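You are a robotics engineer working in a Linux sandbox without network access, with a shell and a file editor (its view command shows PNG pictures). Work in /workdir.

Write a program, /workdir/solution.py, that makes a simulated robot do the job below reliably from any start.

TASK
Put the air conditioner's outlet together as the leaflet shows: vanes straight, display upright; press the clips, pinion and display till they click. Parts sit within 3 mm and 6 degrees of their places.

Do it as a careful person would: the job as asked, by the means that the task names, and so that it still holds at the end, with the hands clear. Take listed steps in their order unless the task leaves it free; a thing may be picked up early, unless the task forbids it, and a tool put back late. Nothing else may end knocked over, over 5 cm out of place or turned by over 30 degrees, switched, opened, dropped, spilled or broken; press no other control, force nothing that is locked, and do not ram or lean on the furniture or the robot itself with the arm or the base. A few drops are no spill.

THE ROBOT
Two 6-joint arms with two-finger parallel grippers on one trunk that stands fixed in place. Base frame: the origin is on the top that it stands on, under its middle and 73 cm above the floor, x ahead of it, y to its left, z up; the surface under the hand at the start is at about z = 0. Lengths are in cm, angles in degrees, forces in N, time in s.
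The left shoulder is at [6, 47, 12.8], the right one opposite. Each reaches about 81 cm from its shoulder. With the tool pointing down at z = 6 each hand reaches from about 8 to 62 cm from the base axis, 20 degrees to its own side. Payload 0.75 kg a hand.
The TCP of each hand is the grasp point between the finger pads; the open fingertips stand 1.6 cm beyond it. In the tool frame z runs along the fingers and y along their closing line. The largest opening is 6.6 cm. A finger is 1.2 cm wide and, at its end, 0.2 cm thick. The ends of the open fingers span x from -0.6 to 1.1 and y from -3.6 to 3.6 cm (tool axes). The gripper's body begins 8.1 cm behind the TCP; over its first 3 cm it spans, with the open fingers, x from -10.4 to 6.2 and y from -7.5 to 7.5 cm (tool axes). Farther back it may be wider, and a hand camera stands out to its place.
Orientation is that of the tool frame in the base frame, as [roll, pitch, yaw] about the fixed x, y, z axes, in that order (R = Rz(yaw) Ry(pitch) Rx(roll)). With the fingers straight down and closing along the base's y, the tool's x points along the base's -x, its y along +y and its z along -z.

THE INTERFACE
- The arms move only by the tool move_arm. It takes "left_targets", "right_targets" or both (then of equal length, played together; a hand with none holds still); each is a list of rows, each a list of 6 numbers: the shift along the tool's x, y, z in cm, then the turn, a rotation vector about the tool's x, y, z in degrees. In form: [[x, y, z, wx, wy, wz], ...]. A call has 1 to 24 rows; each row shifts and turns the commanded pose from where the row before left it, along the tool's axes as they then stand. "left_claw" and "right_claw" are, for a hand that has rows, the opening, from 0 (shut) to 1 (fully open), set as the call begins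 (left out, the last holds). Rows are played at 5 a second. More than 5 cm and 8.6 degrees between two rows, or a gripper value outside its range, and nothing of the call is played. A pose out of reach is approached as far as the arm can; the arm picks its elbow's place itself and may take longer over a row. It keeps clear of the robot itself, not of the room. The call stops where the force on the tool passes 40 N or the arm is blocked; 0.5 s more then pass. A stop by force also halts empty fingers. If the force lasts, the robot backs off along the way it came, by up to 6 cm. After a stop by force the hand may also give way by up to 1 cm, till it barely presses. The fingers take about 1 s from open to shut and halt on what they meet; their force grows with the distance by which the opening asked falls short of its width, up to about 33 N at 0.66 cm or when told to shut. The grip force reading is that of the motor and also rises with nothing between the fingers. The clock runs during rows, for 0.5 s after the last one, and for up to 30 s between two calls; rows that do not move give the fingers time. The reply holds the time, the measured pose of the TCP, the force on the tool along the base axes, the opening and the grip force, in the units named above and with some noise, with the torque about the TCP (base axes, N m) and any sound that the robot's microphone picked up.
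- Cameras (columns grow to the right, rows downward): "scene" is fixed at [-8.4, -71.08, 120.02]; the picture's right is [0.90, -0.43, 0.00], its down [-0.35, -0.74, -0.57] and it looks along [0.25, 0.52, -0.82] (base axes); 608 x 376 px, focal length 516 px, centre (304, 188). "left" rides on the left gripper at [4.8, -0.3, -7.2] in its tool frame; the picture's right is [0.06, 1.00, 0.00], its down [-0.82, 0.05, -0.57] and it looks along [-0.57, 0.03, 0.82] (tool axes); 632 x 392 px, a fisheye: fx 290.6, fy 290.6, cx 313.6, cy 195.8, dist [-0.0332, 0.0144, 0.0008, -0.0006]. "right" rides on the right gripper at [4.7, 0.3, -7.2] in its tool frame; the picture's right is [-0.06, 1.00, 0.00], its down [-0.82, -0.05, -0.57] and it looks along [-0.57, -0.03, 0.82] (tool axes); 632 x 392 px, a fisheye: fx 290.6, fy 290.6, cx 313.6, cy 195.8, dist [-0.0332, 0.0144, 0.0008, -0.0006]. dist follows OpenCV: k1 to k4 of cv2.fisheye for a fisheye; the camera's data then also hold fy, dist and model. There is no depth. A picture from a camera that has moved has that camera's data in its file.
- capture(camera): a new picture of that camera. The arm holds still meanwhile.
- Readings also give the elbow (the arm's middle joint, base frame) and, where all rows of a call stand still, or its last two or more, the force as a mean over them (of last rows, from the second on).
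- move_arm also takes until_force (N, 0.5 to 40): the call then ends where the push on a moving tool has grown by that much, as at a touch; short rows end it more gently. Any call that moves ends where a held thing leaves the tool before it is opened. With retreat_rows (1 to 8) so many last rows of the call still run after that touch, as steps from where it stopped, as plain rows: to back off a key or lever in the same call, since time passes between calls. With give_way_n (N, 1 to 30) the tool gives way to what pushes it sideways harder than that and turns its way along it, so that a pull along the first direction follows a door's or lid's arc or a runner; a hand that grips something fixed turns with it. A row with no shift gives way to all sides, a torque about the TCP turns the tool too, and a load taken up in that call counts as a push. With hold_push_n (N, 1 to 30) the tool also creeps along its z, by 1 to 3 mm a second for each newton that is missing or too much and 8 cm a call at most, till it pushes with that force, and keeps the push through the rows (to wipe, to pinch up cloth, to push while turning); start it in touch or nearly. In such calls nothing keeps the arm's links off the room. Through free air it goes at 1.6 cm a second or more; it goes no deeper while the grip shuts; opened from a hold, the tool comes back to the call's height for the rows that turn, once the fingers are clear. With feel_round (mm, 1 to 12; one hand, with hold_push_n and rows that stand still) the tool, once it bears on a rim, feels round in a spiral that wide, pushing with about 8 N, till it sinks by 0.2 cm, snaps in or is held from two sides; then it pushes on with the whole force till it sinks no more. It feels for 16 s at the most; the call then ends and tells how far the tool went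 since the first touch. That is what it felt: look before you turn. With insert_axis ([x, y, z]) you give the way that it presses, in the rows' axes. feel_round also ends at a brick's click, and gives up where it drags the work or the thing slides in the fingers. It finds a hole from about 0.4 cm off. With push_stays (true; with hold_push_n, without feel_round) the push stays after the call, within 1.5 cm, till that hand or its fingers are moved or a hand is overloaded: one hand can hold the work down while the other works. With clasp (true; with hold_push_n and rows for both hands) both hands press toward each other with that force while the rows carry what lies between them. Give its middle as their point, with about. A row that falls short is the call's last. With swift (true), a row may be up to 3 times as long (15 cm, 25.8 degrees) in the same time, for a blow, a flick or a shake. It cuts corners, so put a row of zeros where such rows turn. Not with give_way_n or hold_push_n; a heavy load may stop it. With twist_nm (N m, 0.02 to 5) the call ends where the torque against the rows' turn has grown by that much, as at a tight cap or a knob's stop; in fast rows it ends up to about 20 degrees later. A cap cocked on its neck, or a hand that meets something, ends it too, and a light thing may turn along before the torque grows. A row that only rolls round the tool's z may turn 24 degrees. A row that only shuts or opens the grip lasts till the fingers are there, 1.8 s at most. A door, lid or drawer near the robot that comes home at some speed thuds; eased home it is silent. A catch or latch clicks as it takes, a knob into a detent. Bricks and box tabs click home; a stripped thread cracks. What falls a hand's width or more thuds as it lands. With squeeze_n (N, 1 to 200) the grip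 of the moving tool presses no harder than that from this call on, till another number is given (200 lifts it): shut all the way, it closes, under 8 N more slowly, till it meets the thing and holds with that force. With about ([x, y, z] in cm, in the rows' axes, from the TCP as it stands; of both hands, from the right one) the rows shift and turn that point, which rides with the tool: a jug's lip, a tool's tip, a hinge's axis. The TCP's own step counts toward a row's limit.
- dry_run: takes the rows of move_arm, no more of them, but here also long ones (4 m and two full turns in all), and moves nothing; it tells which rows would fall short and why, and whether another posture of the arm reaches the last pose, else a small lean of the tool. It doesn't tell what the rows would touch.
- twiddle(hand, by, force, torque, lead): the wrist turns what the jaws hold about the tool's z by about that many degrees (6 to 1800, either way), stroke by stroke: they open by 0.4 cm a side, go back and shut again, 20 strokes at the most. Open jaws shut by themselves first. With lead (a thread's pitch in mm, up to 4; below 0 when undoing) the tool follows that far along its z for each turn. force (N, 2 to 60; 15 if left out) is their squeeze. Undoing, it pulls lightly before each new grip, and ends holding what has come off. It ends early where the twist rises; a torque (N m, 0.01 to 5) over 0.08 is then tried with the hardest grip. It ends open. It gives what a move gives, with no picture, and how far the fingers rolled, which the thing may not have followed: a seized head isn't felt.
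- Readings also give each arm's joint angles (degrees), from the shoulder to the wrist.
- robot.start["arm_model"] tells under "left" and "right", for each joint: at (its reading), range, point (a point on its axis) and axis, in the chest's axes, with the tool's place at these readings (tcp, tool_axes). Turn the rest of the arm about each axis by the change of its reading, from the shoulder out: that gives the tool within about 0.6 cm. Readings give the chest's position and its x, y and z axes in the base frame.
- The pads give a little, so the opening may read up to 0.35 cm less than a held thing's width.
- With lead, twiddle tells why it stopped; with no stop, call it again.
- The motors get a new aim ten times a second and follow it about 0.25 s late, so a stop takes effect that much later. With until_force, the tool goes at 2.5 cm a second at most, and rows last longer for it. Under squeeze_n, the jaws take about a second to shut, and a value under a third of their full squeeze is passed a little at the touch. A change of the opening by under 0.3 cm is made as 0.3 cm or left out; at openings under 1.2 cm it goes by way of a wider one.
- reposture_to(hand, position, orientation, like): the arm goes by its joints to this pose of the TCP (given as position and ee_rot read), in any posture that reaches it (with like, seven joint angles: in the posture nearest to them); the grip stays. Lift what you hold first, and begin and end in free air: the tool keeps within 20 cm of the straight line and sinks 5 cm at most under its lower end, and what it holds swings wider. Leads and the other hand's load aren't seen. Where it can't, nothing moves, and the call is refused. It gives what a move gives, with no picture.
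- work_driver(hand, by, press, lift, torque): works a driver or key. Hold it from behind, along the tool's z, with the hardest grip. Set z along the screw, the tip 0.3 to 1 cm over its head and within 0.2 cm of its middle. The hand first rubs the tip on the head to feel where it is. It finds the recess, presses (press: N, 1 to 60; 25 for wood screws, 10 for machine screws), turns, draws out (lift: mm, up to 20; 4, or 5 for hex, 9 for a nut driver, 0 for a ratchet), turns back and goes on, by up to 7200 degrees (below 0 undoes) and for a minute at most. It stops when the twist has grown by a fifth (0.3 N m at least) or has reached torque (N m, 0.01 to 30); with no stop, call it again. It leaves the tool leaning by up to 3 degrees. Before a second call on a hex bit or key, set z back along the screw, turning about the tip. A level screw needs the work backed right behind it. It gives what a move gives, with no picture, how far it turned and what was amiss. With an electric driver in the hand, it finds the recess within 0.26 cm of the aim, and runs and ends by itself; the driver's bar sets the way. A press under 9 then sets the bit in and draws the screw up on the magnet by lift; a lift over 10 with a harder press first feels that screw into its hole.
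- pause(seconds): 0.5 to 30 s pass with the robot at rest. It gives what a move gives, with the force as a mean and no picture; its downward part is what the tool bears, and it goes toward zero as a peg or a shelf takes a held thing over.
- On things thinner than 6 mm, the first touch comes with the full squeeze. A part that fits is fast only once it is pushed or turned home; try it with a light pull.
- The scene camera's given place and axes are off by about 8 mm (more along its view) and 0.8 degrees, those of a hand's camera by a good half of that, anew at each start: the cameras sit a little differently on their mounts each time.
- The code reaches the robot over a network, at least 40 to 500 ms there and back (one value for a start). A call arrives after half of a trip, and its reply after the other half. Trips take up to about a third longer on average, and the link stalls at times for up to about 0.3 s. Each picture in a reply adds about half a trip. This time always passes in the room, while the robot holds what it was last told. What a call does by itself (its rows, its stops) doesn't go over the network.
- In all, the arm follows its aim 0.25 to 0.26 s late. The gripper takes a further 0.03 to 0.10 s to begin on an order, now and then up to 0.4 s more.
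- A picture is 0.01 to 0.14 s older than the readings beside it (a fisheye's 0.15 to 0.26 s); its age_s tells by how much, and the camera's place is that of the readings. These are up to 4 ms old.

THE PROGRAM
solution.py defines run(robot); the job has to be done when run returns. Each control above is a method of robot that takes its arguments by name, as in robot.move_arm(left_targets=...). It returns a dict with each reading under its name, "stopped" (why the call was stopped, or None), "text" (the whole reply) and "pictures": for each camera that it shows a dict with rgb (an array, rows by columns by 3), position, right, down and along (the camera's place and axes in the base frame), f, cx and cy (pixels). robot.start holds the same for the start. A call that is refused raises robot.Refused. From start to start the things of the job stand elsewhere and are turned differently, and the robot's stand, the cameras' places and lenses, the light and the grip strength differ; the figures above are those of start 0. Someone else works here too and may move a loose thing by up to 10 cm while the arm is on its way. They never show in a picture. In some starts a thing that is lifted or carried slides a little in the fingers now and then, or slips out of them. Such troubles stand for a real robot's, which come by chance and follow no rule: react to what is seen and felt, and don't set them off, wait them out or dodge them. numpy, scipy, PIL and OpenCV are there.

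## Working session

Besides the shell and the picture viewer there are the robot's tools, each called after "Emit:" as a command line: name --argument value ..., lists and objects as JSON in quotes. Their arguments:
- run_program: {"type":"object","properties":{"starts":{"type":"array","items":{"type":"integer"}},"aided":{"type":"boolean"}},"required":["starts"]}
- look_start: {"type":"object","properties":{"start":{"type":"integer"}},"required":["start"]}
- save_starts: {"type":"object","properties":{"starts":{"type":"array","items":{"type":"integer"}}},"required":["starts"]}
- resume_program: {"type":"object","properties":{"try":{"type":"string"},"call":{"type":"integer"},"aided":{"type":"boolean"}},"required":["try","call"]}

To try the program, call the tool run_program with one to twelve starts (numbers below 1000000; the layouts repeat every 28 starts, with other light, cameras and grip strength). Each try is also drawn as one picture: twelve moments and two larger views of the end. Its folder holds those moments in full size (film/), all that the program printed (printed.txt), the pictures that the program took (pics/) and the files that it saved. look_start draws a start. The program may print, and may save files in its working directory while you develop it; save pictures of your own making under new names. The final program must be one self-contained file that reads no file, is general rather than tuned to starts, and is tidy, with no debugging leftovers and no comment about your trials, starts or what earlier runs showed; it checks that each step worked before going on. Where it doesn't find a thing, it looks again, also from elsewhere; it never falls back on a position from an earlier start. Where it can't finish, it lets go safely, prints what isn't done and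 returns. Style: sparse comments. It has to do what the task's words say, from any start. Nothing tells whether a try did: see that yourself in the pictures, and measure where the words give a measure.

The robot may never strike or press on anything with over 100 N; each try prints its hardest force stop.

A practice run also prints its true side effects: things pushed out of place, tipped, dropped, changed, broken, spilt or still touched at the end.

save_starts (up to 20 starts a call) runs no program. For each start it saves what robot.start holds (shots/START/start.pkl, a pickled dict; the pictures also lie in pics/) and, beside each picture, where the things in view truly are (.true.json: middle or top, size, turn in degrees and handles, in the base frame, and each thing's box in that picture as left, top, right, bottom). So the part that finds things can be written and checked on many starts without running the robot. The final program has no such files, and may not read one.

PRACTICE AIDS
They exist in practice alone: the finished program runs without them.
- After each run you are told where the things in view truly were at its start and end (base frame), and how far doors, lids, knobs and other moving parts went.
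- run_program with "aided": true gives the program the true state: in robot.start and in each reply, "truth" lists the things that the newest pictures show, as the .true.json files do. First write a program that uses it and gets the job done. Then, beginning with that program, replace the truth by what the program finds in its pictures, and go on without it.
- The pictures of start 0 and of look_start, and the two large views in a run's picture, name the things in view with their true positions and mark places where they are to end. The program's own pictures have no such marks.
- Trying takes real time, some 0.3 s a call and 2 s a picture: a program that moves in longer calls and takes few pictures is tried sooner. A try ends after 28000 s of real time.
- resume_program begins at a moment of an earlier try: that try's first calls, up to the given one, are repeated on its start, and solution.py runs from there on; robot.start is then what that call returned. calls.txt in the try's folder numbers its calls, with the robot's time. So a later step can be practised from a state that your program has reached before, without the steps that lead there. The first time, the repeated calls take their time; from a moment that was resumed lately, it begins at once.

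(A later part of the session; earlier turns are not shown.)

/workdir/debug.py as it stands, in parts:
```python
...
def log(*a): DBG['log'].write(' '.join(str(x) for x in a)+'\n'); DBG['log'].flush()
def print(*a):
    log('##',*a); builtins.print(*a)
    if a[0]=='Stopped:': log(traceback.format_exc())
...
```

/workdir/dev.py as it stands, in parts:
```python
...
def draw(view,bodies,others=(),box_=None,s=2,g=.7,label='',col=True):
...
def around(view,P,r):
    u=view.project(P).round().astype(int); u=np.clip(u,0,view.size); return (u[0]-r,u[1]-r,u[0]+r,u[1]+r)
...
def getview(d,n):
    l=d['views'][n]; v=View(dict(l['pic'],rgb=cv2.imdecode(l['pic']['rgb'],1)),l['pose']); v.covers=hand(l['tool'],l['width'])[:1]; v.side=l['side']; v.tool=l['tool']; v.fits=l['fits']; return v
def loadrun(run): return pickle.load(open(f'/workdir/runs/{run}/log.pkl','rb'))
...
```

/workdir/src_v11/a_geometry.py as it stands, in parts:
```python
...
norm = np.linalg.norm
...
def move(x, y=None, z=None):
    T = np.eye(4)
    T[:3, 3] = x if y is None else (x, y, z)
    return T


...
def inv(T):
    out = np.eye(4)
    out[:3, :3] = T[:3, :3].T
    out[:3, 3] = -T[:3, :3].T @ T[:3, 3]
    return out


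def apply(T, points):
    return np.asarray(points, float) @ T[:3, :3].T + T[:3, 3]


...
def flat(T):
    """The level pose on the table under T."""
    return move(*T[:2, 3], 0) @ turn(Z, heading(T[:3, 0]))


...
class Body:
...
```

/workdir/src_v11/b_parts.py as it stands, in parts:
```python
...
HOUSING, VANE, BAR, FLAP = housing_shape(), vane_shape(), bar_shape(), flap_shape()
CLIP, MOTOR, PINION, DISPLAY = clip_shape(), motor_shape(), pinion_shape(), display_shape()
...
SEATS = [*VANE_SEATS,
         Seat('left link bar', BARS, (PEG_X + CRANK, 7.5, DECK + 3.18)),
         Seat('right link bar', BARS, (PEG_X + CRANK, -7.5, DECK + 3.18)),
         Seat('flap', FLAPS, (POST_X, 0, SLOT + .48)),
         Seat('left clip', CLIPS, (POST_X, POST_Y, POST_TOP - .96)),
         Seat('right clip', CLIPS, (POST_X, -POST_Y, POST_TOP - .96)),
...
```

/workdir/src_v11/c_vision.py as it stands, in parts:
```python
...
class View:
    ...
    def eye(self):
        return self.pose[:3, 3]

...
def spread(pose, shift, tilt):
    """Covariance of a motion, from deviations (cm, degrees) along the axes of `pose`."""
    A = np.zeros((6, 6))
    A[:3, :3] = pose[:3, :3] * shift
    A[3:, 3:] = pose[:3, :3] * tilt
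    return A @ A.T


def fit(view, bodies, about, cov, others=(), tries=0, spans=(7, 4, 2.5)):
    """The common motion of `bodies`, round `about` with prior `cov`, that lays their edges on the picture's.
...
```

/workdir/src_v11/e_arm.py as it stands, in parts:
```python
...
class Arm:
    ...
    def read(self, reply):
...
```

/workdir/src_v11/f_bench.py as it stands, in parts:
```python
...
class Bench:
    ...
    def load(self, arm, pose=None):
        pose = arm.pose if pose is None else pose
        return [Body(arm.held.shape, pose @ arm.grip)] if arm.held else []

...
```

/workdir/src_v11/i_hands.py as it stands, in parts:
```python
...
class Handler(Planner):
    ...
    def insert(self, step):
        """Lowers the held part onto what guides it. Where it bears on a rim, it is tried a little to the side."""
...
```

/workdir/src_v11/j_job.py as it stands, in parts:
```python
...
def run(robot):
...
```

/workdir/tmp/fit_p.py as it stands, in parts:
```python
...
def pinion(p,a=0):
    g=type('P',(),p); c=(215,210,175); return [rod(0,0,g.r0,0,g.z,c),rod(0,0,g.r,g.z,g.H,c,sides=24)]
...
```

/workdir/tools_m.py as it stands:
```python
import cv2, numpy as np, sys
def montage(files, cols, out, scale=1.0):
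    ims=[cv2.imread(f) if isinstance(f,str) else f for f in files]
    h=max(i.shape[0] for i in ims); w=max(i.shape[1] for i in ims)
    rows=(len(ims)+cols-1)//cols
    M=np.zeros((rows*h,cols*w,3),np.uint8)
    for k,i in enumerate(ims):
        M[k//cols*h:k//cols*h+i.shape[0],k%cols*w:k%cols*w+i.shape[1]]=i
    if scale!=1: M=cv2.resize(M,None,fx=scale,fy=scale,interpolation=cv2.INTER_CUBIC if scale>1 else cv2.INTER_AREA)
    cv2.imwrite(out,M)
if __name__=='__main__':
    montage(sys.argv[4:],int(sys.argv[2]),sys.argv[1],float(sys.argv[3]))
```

View /workdir/tmp/m.png

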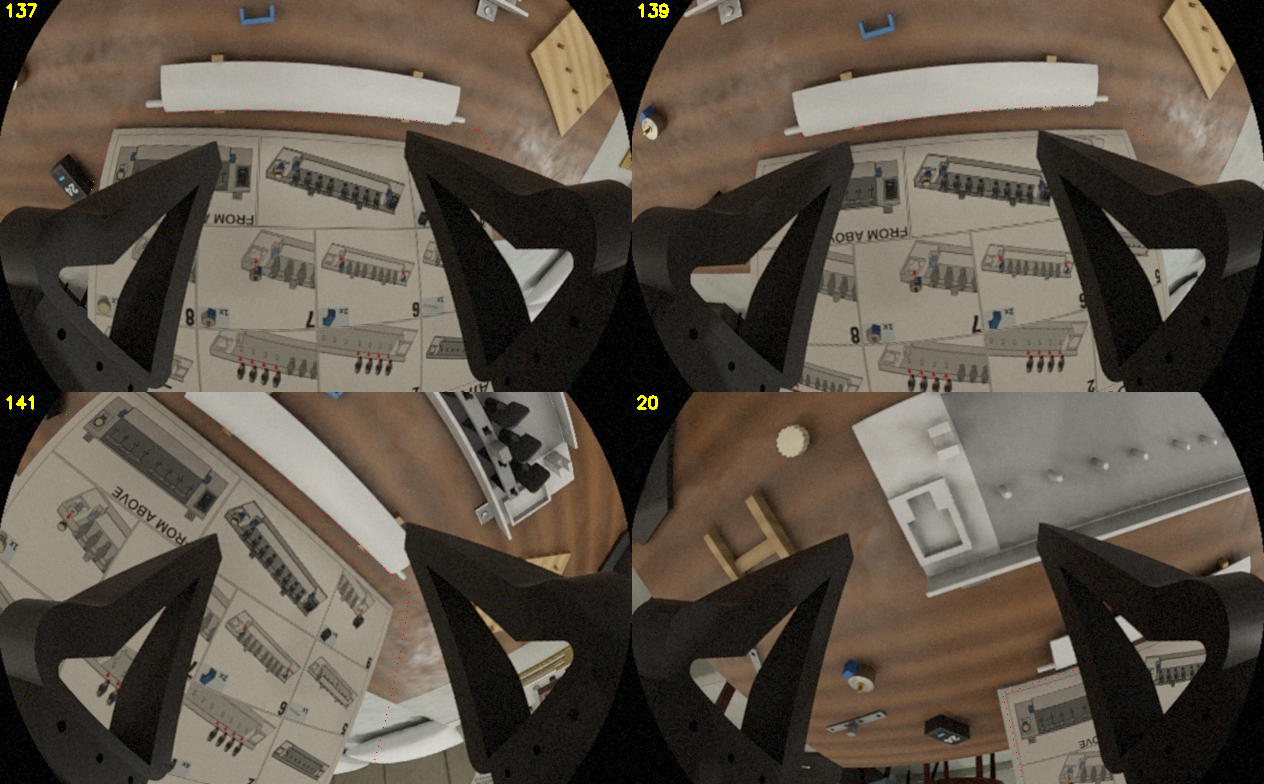

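```bash
cd /workdir && export OMP_NUM_THREADS=1 OPENBLAS_NUM_THREADS=1 && cat > tmp/t2.py <<'EOF'
import glob,json,cv2,numpy as np,sys
sys.path.insert(0,'/workdir')
from tools_m import montage
fs=sorted(glob.glob('runs/040_start170/pics/*.png'),key=lambda f:int(f.split('/')[-1].split('_')[0]))
for f in fs[-75:]:
    j=json.load(open(f[:-4]+'.json')); print(f.split('/')[-1][:-4],np.round(j['position']).astype(int),end='; ')
EOF
python3 tmp/t2.py
```

```text
1427_right [ 46 -31   6]; 1445_right [ 46 -31   7]; 1450_right [ 32 -28  11]; 1466_right [ 33 -28  11]; 1472_right [ 23 -21  16]; 1477_right [ 23 -21  14]; 1505_right [ 52 -24  11]; 1525_right [ 52 -24  11]; 1531_right [ 23 -20  13]; 1537_right [ 23 -20  11]; 1553_right [ 23 -20  13]; 1557_right [41 -3  9]; 1578_right [42 -3  9]; 1583_right [ 25 -27  13]; 1588_right [ 26 -26  11]; 1605_right [ 26 -26  11]; 1648_right [ 37 -16  15]; 1682_right [ 33 -20  27]; 1686_right [ 37 -16  19]; 1690_right [37 -4  9]; 1724_right [ 37 -17  19]; 1730_right [39 -9 17]; 1736_right [ 39 -14  20]; 1740_right [ 32 -16  27]; 1744_right [ 33 -16  18]; 1748_right [35 -7 13]; 1769_right [35 -8 12]; 1775_right [ 43 -36   6]; 1786_right [ 44 -35   7]; 1791_right [ 33 -31  11]; 1807_right [ 33 -31  11]; 1812_right [ 27 -24  16]; 1819_right [ 27 -24  14]; 1836_right [ 33 -31  15]; 1841_right [ 26 -22  16]; 1847_right [ 25 -22  14]; 1864_right [ 32 -31  15]; 1869_right [ 33 -32  12]; 1883_right [ 33 -32  12]; 1887_right [ 33 -32  12]; 1904_right [ 33 -32  12]; 1909_right [ 29 -24  16]; 1915_right [ 29 -24  14]; 1934_right [ 33 -31  15]; 1939_right [ 25 -20  16]; 1944_right [ 25 -20  14]; 1948_right [ 33 -31  14]; 1953_right [ 32 -24  16]; 1957_right [ 31 -24  14]; 1977_right [ 33 -31  15]; 1982_right [ 33 -32  12]; 1993_right [ 33 -32  12]; 1997_right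 [ 33 -32  11]; 2015_right [ 33 -32  12]; 2020_right [ 26 -18  16]; 2025_right [ 26 -18  14]; 2044_right [ 33 -31  14]; 2049_right [ 25 -20  16]; 2054_right [ 25 -20  14]; 2058_right [ 33 -31  14]; 2064_right [ 33 -23  16]; 2068_right [ 33 -23  14]; 2088_right [ 33 -31  14]; 2093_right [ 33 -32  12]; 2105_right [ 33 -31  12]; 2109_right [ 33 -32  12]; 2125_right [ 33 -32  12]; 2131_right [ 28 -16  16]; 2136_right [ 28 -16  14]; 2154_right [ 33 -31  15]; 2159_right [ 25 -20  16]; 2164_right [ 25 -20  14]; 2182_right [ 33 -31  15]; 2187_right [ 33 -32  12]; 2199_right [ 33 -32  12]; 
```

```bash
cd /workdir && export OMP_NUM_THREADS=1 OPENBLAS_NUM_THREADS=1 && cat > tmp/t2.py <<'EOF'
import glob,json,cv2,numpy as np,sys
sys.path.insert(0,'/workdir')
from tools_m import montage
ims=[]
for n in (1525,1537,1553,1578,1583,1588,1605,1648,1682):
    im=cv2.imread('runs/040_start170/pics/%d_right.png'%n); im=(255*(im/255.)**.7).astype(np.uint8)[20:330,106:526].copy()
    cv2.putText(im,str(n),(4,16),0,.55,(0,255,255),2); ims.append(im)
montage(ims,3,'tmp/m.png')
EOF
python3 tmp/t2.py; awk '$1>=1530 && $1<=1600 {printf "%s:%s:%s ", $1,$2,substr($4,1,1)}' runs/040_start170/calls.txt
```

```text
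1530:2141.2:m 1531:2142.4:m 1532:2143.6:m 1533:2144.7:p 1534:2144.7:c 1535:2146.1:m 1536:2147.3:m 1537:2148.5:m 1538:2149.7:m 1539:2150.9:m 1540:2152.1:m 1541:2153.3:m 1542:2154.5:m 1543:2155.7:m 1544:2172.5:m 1545:2173.7:m 1546:2174.9:m 1547:2176.1:m 1548:2177.3:m 1549:2178.5:m 1550:2179.7:m 1551:2180.9:m 1552:2182.1:m 1553:2183.3:m 1554:2184.5:m 1555:2185.7:m 1556:2186.9:m 1557:2188.1:m 1558:2189.3:m 1559:2190.5:m 1560:2191.7:m 1561:2192.9:m 1562:2194.1:m 1563:2195.3:m 1564:2196.5:m 1565:2197.7:m 1566:2198.9:m 1567:2200.1:m 1568:2201.3:m 1569:2202.6:m 1570:2203.8:m 1571:2205.0:m 1572:2206.2:m 1573:2208.4:m 1574:2208.7:d 1575:2213.5:m 1576:2214.6:p 1577:2214.7:c 1578:2216.3:m 1579:2217.5:m 1580:2218.7:m 1581:2219.9:m 1582:2221.1:m 1583:2222.3:m 1584:2223.5:m 1585:2224.7:m 1586:2225.9:m 1587:2227.1:m 1588:2228.3:m 1589:2229.5:m 1590:2230.7:m 1591:2231.9:m 1592:2233.1:m 1593:2234.3:m 1594:2235.7:m 1595:2236.9:m 1596:2238.1:m 1597:2239.3:m 1598:2240.5:m 1599:2241.7:m 1600:2242.9:m 
```

View /workdir/tmp/m.png

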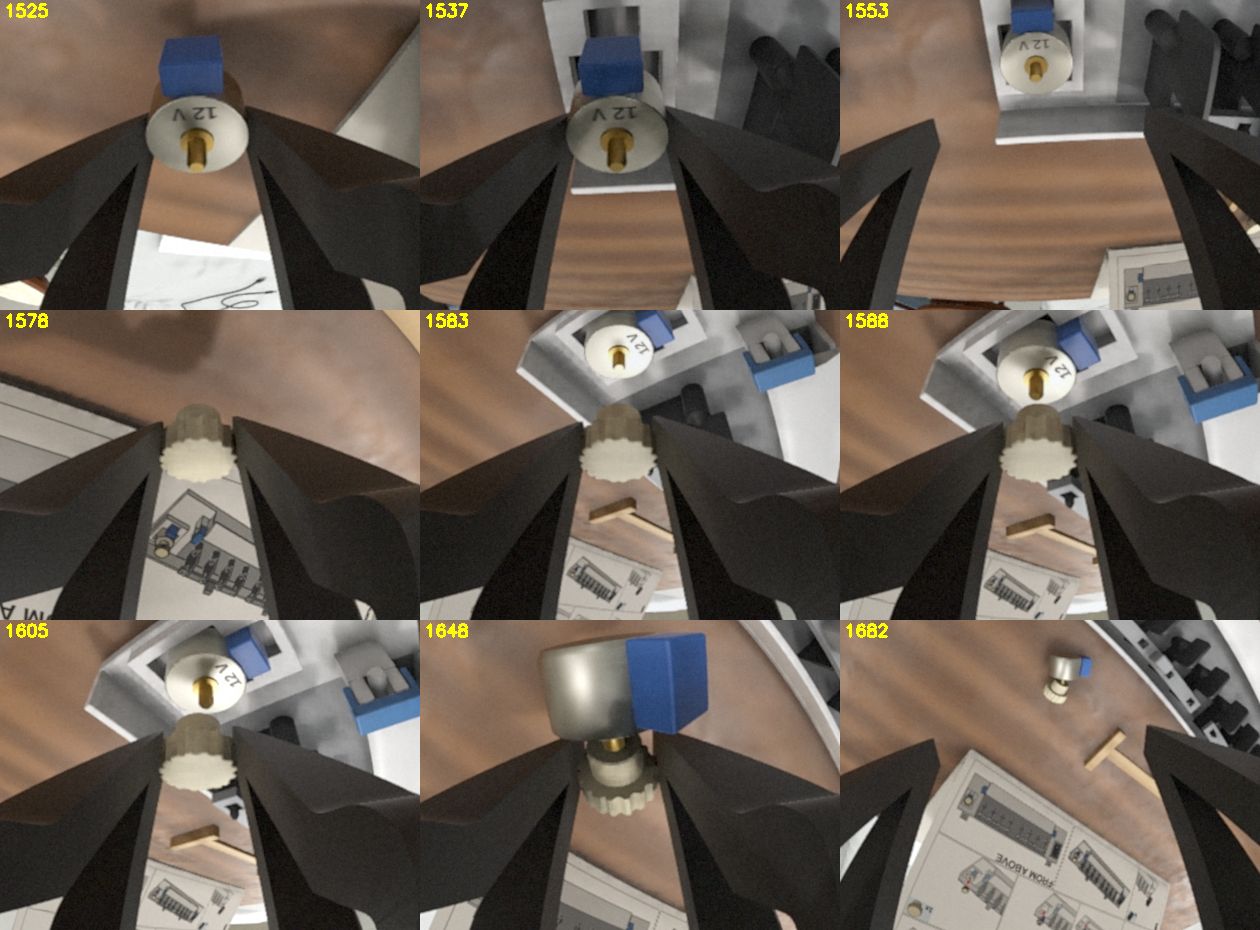

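```bash
cd /workdir && export OMP_NUM_THREADS=1 OPENBLAS_NUM_THREADS=1 && cat > tmp/t3.py <<'EOF'
import glob,re
for f in sorted(glob.glob('runs/03[3-7]_*/log.txt')+glob.glob('runs/041_*/log.txt')):
    t=open(f).read()
    i=t.find('PLAN pinion')
    if i<0: continue
    j=t.find('PLAN display',i); s=t[i:j if j>0 else None]
    plans=re.findall(r'PLAN pinion.*? (left|right) from .*? lean (\(.*?\)).*?-> .*? lean (\(.*?\)).*?(SEAT|$)',s,re.M)
    seat=[p for p in plans if p[3]]
    grips=re.findall(r'grip (\d\.\d+)',s)
    L=s.split('\n'); out=[]
    for k,l in enumerate(L):
        if '> feel_round' in l:
            r=next((x for x in L[k:k+3] if 'REPLY' in x),''); out.append('S' if 'sank' in r else 'C' if 'snap' in r or 'click' in r else 'f')
        if '> press' in l: out.append('P')
        if l.startswith('##'): out.append('!')
    print(f.split('/')[1][:3],f.split('start')[1][:3].strip('/l'),seat[0][2] if seat else '',''.join(out),' '.join(grips[:4]))
EOF
python3 tmp/t3.py
```

```text
033 118 (0, 0) !!!!! 0.83 0.00
033 120 (0, 0) !!P 0.84 0.00 0.85 0.64
033 121 (0, 0) SP 0.74 0.67 0.55
033 122 (0, 0) P 0.88 0.82 0.61
033 124 (5, 0) !!SP 0.82 0.00 0.94 0.84
033 127 (0, 0) P 0.87 0.59 0.51
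033 129 (0, 0) SP 0.68 0.83 0.67
033 130 (0, 0) P 0.93 0.84 0.74
034 118 (0, 0) !!SP 0.74 0.00 0.77 0.86
034 131 (0, 0) !!P 0.65 0.00 0.48 0.69
034 132 (0, 0) P 0.52 0.73 0.59
034 133 (0, 0) P 0.89 0.90 0.71
034 134 (0, 0) !!P 0.76 0.00 0.69 0.75
034 136 (0, 0) P 0.51 0.77 0.59
034 137 (0, 0) P 0.69 0.77 0.52
036 110 (0, 0) P 0.86 0.75 0.44
036 138 (0, 0) SP 0.83 0.76 0.60
036 139 (0, 0) SP 0.53 0.67 0.55
036 140 (-20, 0) P 0.82 0.78 0.54
036 141 (-5, 0) P 0.71 0.57 0.53
036 142 (25, 0) fff!ffSP 0.64 0.78 0.88 0.88
036 143 (0, 0) SP 0.62 0.69 0.69
036 145 (0, 0) SP 0.80 0.73 0.48
037 128 (0, 0) fP 0.61 0.57 0.50 0.54
037 144 (-15, 0) SP 0.94 0.71 0.55
037 146 (0, 0) SP 0.61 0.64 0.53
037 147 (-5, 0) P 0.92 0.81 0.75
037 148 (0, 0) P 0.82 0.61 0.61
037 149 (0, 0) P 0.80 0.90 0.75
037 150 (0, 0) P 0.72 0.75 0.65
037 151 (0, 0) P 0.74 0.84 0.65
037 152 (5, 0) fff!fff!fP 0.85 0.69 0.75 0.76
037 153 (0, 0) SP 0.82 0.68 0.52
041 170 (25, 0) P 0.66 0.80 0.88
```

```bash
cd /workdir && export OMP_NUM_THREADS=1 OPENBLAS_NUM_THREADS=1 && cat > tmp/t3.py <<'EOF'
exec(open('dev.py').read())
import re
rows=[]
for f in sorted(glob.glob('runs/03[3-7]_*/log.txt')+glob.glob('runs/041_*/log.txt')):
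    t=open(f).read(); run=f.split('/')[1]
    i=t.find('PLAN pinion')
    if i<0: continue
    j=t.find('PLAN display',i); s=t[i:j if j>0 else None]
    if '> press' not in s: continue
    k=s.rfind('> press'); pic=re.findall(r'\[(\d+) ([lr]) c(\d+)',s[:k])[-1]; n=int(pic[0])
    d=loadrun(run); l=d['views'][n]; tool=l['tool']
    fs=[x for x in l['fits'] if x[0]=='PINION']; P=l['pose']@max(fs,key=lambda x:x[2])[1]; grip=inv(tool)@P
    seat=d['H']@move(SEATS[14].at)
    nxt=d['views'][n+1]['call'] if n+1<len(d['views']) else 1e9
    R=[r for r in d['reads'] if l['call']<r[6]<nxt and r[0]==l['side']]
    foot=np.array([apply(inv(seat),apply(r[5],grip[:3,3])) for r in R]); m=foot[:,2].argmin()
    A=flat(inv(seat)@tool)[:3,:3]
    fl=(foot@A)
    tail=s[s.rfind('[%d '%n):k]
    on=fl[:m+1][fl[:m+1,2]<.45]
    # motor as seen in that picture
    v=getview(d,n); v.covers=v.covers+[Body(PINION,P)]; M=d['H']@move(SEATS[13].at)
    D,sup,_=fit(v,[Body(MOTOR,M)],apply(M,(0,0,2.9)),spread(np.eye(4),[.1,.1,.01],[.3,.3,2]),[Body(HOUSING,d['H']),Body(PINION,P)],1,(4,2.5))
    mo=(apply(inv(M),apply(D@M,(0,0,2.9)))-(0,0,2.9))@A
    print(run[:3],run[9:],'S' if 'feel_round' in tail else ' ','on %5.1f %5.1f low %5.1f | grip %5.2f %5.2f %5.2f tilt %4.1f %4.1f| motor %4.1f %4.1f s%.2f'%(*(10*on[0,:2]),10*foot[m,2],*grip[:3,3],*np.degrees(grip[:2,2]),*(10*mo[:2]),sup))
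EOF
python3 tmp/t3.py
```

```text
033 120   on   0.7  -0.0 low  -5.9 | grip  0.35 -0.00  2.31 tilt -0.6  0.1| motor -0.4  0.0 s0.49
033 121 S on  -1.6  -0.0 low  -0.3 | grip  0.38 -0.00  2.20 tilt  0.1  0.2| motor -0.6  0.3 s0.72
033 122   on  -0.0   0.1 low  -4.1 | grip  0.34 -0.01  2.34 tilt -1.5 -0.3| motor -0.7  0.3 s0.71
033 124 S on  -0.5  -0.1 low  -1.0 | grip -0.01 -0.01  2.15 tilt 15.7 -0.0| motor  0.5  0.9 s0.59
033 127   on   0.3  -0.3 low  -5.2 | grip  0.53 -0.00  2.31 tilt -2.0  0.4| motor -0.8  0.2 s0.72
033 129 S on  -0.7  -2.1 low  -2.3 | grip  0.28 -0.00  2.22 tilt  0.2  0.1| motor  0.1 -0.8 s0.66
033 130   on   0.6  -0.7 low  -7.8 | grip  0.26 -0.00  2.32 tilt  0.0 -0.1| motor -0.3 -0.2 s0.73
034 118 S on  -1.0   0.3 low  -1.4 | grip  0.32 -0.00  2.35 tilt -0.2 -0.1| motor -0.6  0.1 s0.60
034 131   on   1.0  -1.0 low  -5.8 | grip  0.25  0.00  2.21 tilt -0.2 -0.1| motor  0.2 -0.2 s0.71
034 132   on   0.0   0.0 low  -5.3 | grip  0.26  0.00  2.26 tilt  0.4 -0.1| motor -0.4  0.5 s0.75
034 133   on   0.3   0.4 low  -3.4 | grip  0.13  0.00  2.10 tilt  0.3 -0.2| motor -0.6  0.2 s0.69
034 134   on   0.4  -0.2 low  -1.6 | grip  0.30 -0.02  2.14 tilt  0.3 -0.4| motor  0.5 -0.2 s0.67
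034 136   on  -0.3   0.4 low  -2.2 | grip  0.44  0.00  2.18 tilt -0.3 -0.2| motor -0.3 -0.3 s0.74
034 137   on   0.1  -1.4 low  -6.7 | grip  0.36 -0.00  2.28 tilt  0.1  0.1| motor  0.1  0.2 s0.73
036 110   on   2.6  -0.3 low  -7.7 | grip  0.54  0.02  2.83 tilt 26.0  0.5| motor -0.3  1.0 s0.58
036 138 S on  -0.8  -0.3 low  -3.9 | grip  0.32 -0.01  2.46 tilt  0.4 -0.0| motor -0.4 -0.0 s0.70
036 139 S on  -0.7  -1.5 low  -1.1 | grip  0.19  0.00  2.13 tilt  0.4  0.0| motor -0.4 -0.0 s0.58
036 140   on  -0.4  -0.3 low  -3.1 | grip -0.15 -0.01  2.17 tilt 20.1  0.0| motor  0.3  0.1 s0.84
036 141   on  -0.3   0.3 low  -2.8 | grip  0.31  0.00  2.06 tilt  4.7  0.1| motor -0.7  0.1 s0.72
036 142 S on  -1.1  -1.4 low  -1.9 | grip  0.75 -0.00  2.06 tilt -25.5  0.1| motor  2.3 -1.3 s0.63
036 143 S on  -1.4  -0.6 low  -1.7 | grip  0.30  0.00  2.27 tilt  0.0 -0.1| motor -0.5  0.2 s0.44
036 145 S on   0.2   0.7 low  -0.3 | grip  0.28 -0.01  2.24 tilt -0.9 -0.0| motor -0.6  0.4 s0.74
037 128   on   0.5  -1.3 low  -5.2 | grip  0.37  0.00  2.26 tilt  0.1 -0.1| motor  0.7 -0.4 s0.73
037 144 S on  -0.0  -0.1 low  -1.0 | grip  0.10  0.01  2.15 tilt 22.1  0.1| motor -0.3  0.4 s0.83
037 146 S on  -0.8  -0.4 low  -0.7 | grip  0.41 -0.00  2.26 tilt  0.3 -0.0| motor -0.5 -0.3 s0.74
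037 147   on   0.4  -1.1 low  -4.5 | grip  0.17 -0.00  2.33 tilt  4.4  0.2| motor -0.6 -0.0 s0.75
037 148   on   0.9   0.5 low  -3.1 | grip  0.21  0.01  2.25 tilt -0.6  0.0| motor -0.4  0.6 s0.47
037 149   on   0.2   0.3 low  -0.8 | grip  0.18  0.00  2.08 tilt  0.7  0.0| motor -0.6 -0.2 s0.71
037 150   on   0.8  -0.2 low  -4.5 | grip  0.27  0.00  2.19 tilt  0.0 -0.0| motor  0.0  0.0 s0.71
037 151   on   0.5   0.2 low  -4.3 | grip  0.34  0.00  2.32 tilt  0.2 -0.1| motor -0.7  0.3 s0.77
037 152   on  -0.6  -0.7 low  -3.6 | grip  0.27 -0.00  2.30 tilt  0.1 -0.0| motor -0.2 -1.0 s0.64
037 153 S on   1.6  -2.2 low  -1.2 | grip  0.41 -0.00  2.32 tilt -0.0  0.2| motor -0.1 -1.0 s0.64
041 170   on   0.6   0.0 low  -2.6 | grip  0.69 -0.00  2.18 tilt -24.8  0.1| motor -0.2 -0.6 s0.56
```

```bash
cd /workdir && export OMP_NUM_THREADS=1 OPENBLAS_NUM_THREADS=1 && cat > tmp/t3.py <<'EOF'
exec(open('dev.py').read())
import re
ims=[]
for run in ('036_start142','037_start152','037_start128'):
    d=loadrun(run); M=d['H']@move(SEATS[13].at)
    for n,l in enumerate(d['views']):
        fs=[x for x in l['fits'] if x[0]=='PINION']
        if not fs: continue
        P=l['pose']@max(fs,key=lambda x:x[2])[1]; tool=l['tool']
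        if norm((P[:3,3]-M[:3,3])[:2])>1 or P[2,3]>5.5 or l['width']>3: continue
        v=getview(d,n); grip=inv(tool)@P; A=flat(inv(M)@tool)[:3,:3]
        v.covers=v.covers+[Body(PINION,P)]
        D,sup,_=fit(v,[Body(MOTOR,M)],apply(M,(0,0,2.9)),spread(np.eye(4),[.15,.15,.01],[.3,.3,2]),[Body(HOUSING,d['H']),Body(PINION,P)],2,(4,2.5))
        mo=(apply(inv(M),apply(D@M,(0,0,2.9)))-(0,0,2.9))@A
        print(run,n,'H %.2f'%l['fits'][0][2],'grip %5.2f %5.2f %5.2f tilt %4.1f %4.1f s%.2f| motor %4.1f %4.1f s%.2f'%(*grip[:3,3],*np.degrees(grip[:2,2]),max(x[2] for x in fs),*(10*mo[:2]),sup))
        if len(ims)<12 and (n%2==0 or run>'037_start128'):
            v.covers=v.covers[:1]
            ims.append(draw(v,[Body(PINION,P),Body(MOTOR,M)],v.covers,around(v,apply(M,(0,0,3)),55),s=2.8,label='%s %d'%(run[-3:],n)))
montage(ims,4,'tmp/m.png')
EOF
python3 tmp/t3.py
```

```text
036_start142 164 H 0.75 grip  0.71 -0.00  2.03 tilt -24.7 -0.1 s0.87| motor  0.1 -0.6 s0.61
036_start142 165 H 0.70 grip  0.72 -0.00  2.03 tilt -24.8 -0.1 s0.89| motor  0.7 -0.0 s0.64
036_start142 166 H 0.70 grip  0.72 -0.00  2.03 tilt -24.8 -0.1 s0.68| motor  1.4 -1.7 s0.67
036_start142 169 H 0.76 grip  0.74 -0.00  2.05 tilt -25.5  0.1 s0.65| motor  1.9 -0.7 s0.65
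036_start142 170 H 0.74 grip  0.75 -0.00  2.05 tilt -25.5  0.1 s0.56| motor  2.5 -0.8 s0.64
036_start142 171 H 0.77 grip  0.75 -0.00  2.06 tilt -25.5  0.1 s0.48| motor  2.3 -1.3 s0.64
037_start152 170 H 0.76 grip  0.57 -0.00  2.27 tilt -5.1  0.3 s0.75| motor -0.8  0.2 s0.62
037_start152 171 H 0.75 grip  0.57 -0.00  2.27 tilt -5.2  0.3 s0.77| motor  0.7 -0.7 s0.58
037_start152 172 H 0.78 grip  0.57 -0.00  2.27 tilt -5.2  0.3 s0.78| motor  1.0 -1.2 s0.60
037_start152 175 H 0.69 grip  0.59 -0.00  2.28 tilt -5.7  0.4 s0.76| motor  1.7 -0.8 s0.53
037_start152 176 H 0.69 grip  0.59 -0.00  2.28 tilt -5.7  0.4 s0.76| motor  0.9 -0.1 s0.57
037_start152 177 H 0.65 grip  0.59 -0.00  2.28 tilt -5.7  0.4 s0.72| motor  1.3 -0.4 s0.58
037_start152 184 H 0.75 grip  0.27 -0.00  2.30 tilt  0.1 -0.0 s0.76| motor  0.1 -1.7 s0.64
037_start152 185 H 0.74 grip  0.27 -0.00  2.30 tilt  0.1 -0.0 s0.78| motor -0.2 -1.1 s0.67
037_start128 191 H 0.67 grip  0.37  0.00  2.31 tilt  5.6 -0.1 s0.55| motor -0.7 -0.0 s0.73
037_start128 192 H 0.69 grip  0.37  0.00  2.26 tilt  0.1 -0.1 s0.53| motor  0.7 -0.5 s0.73
```

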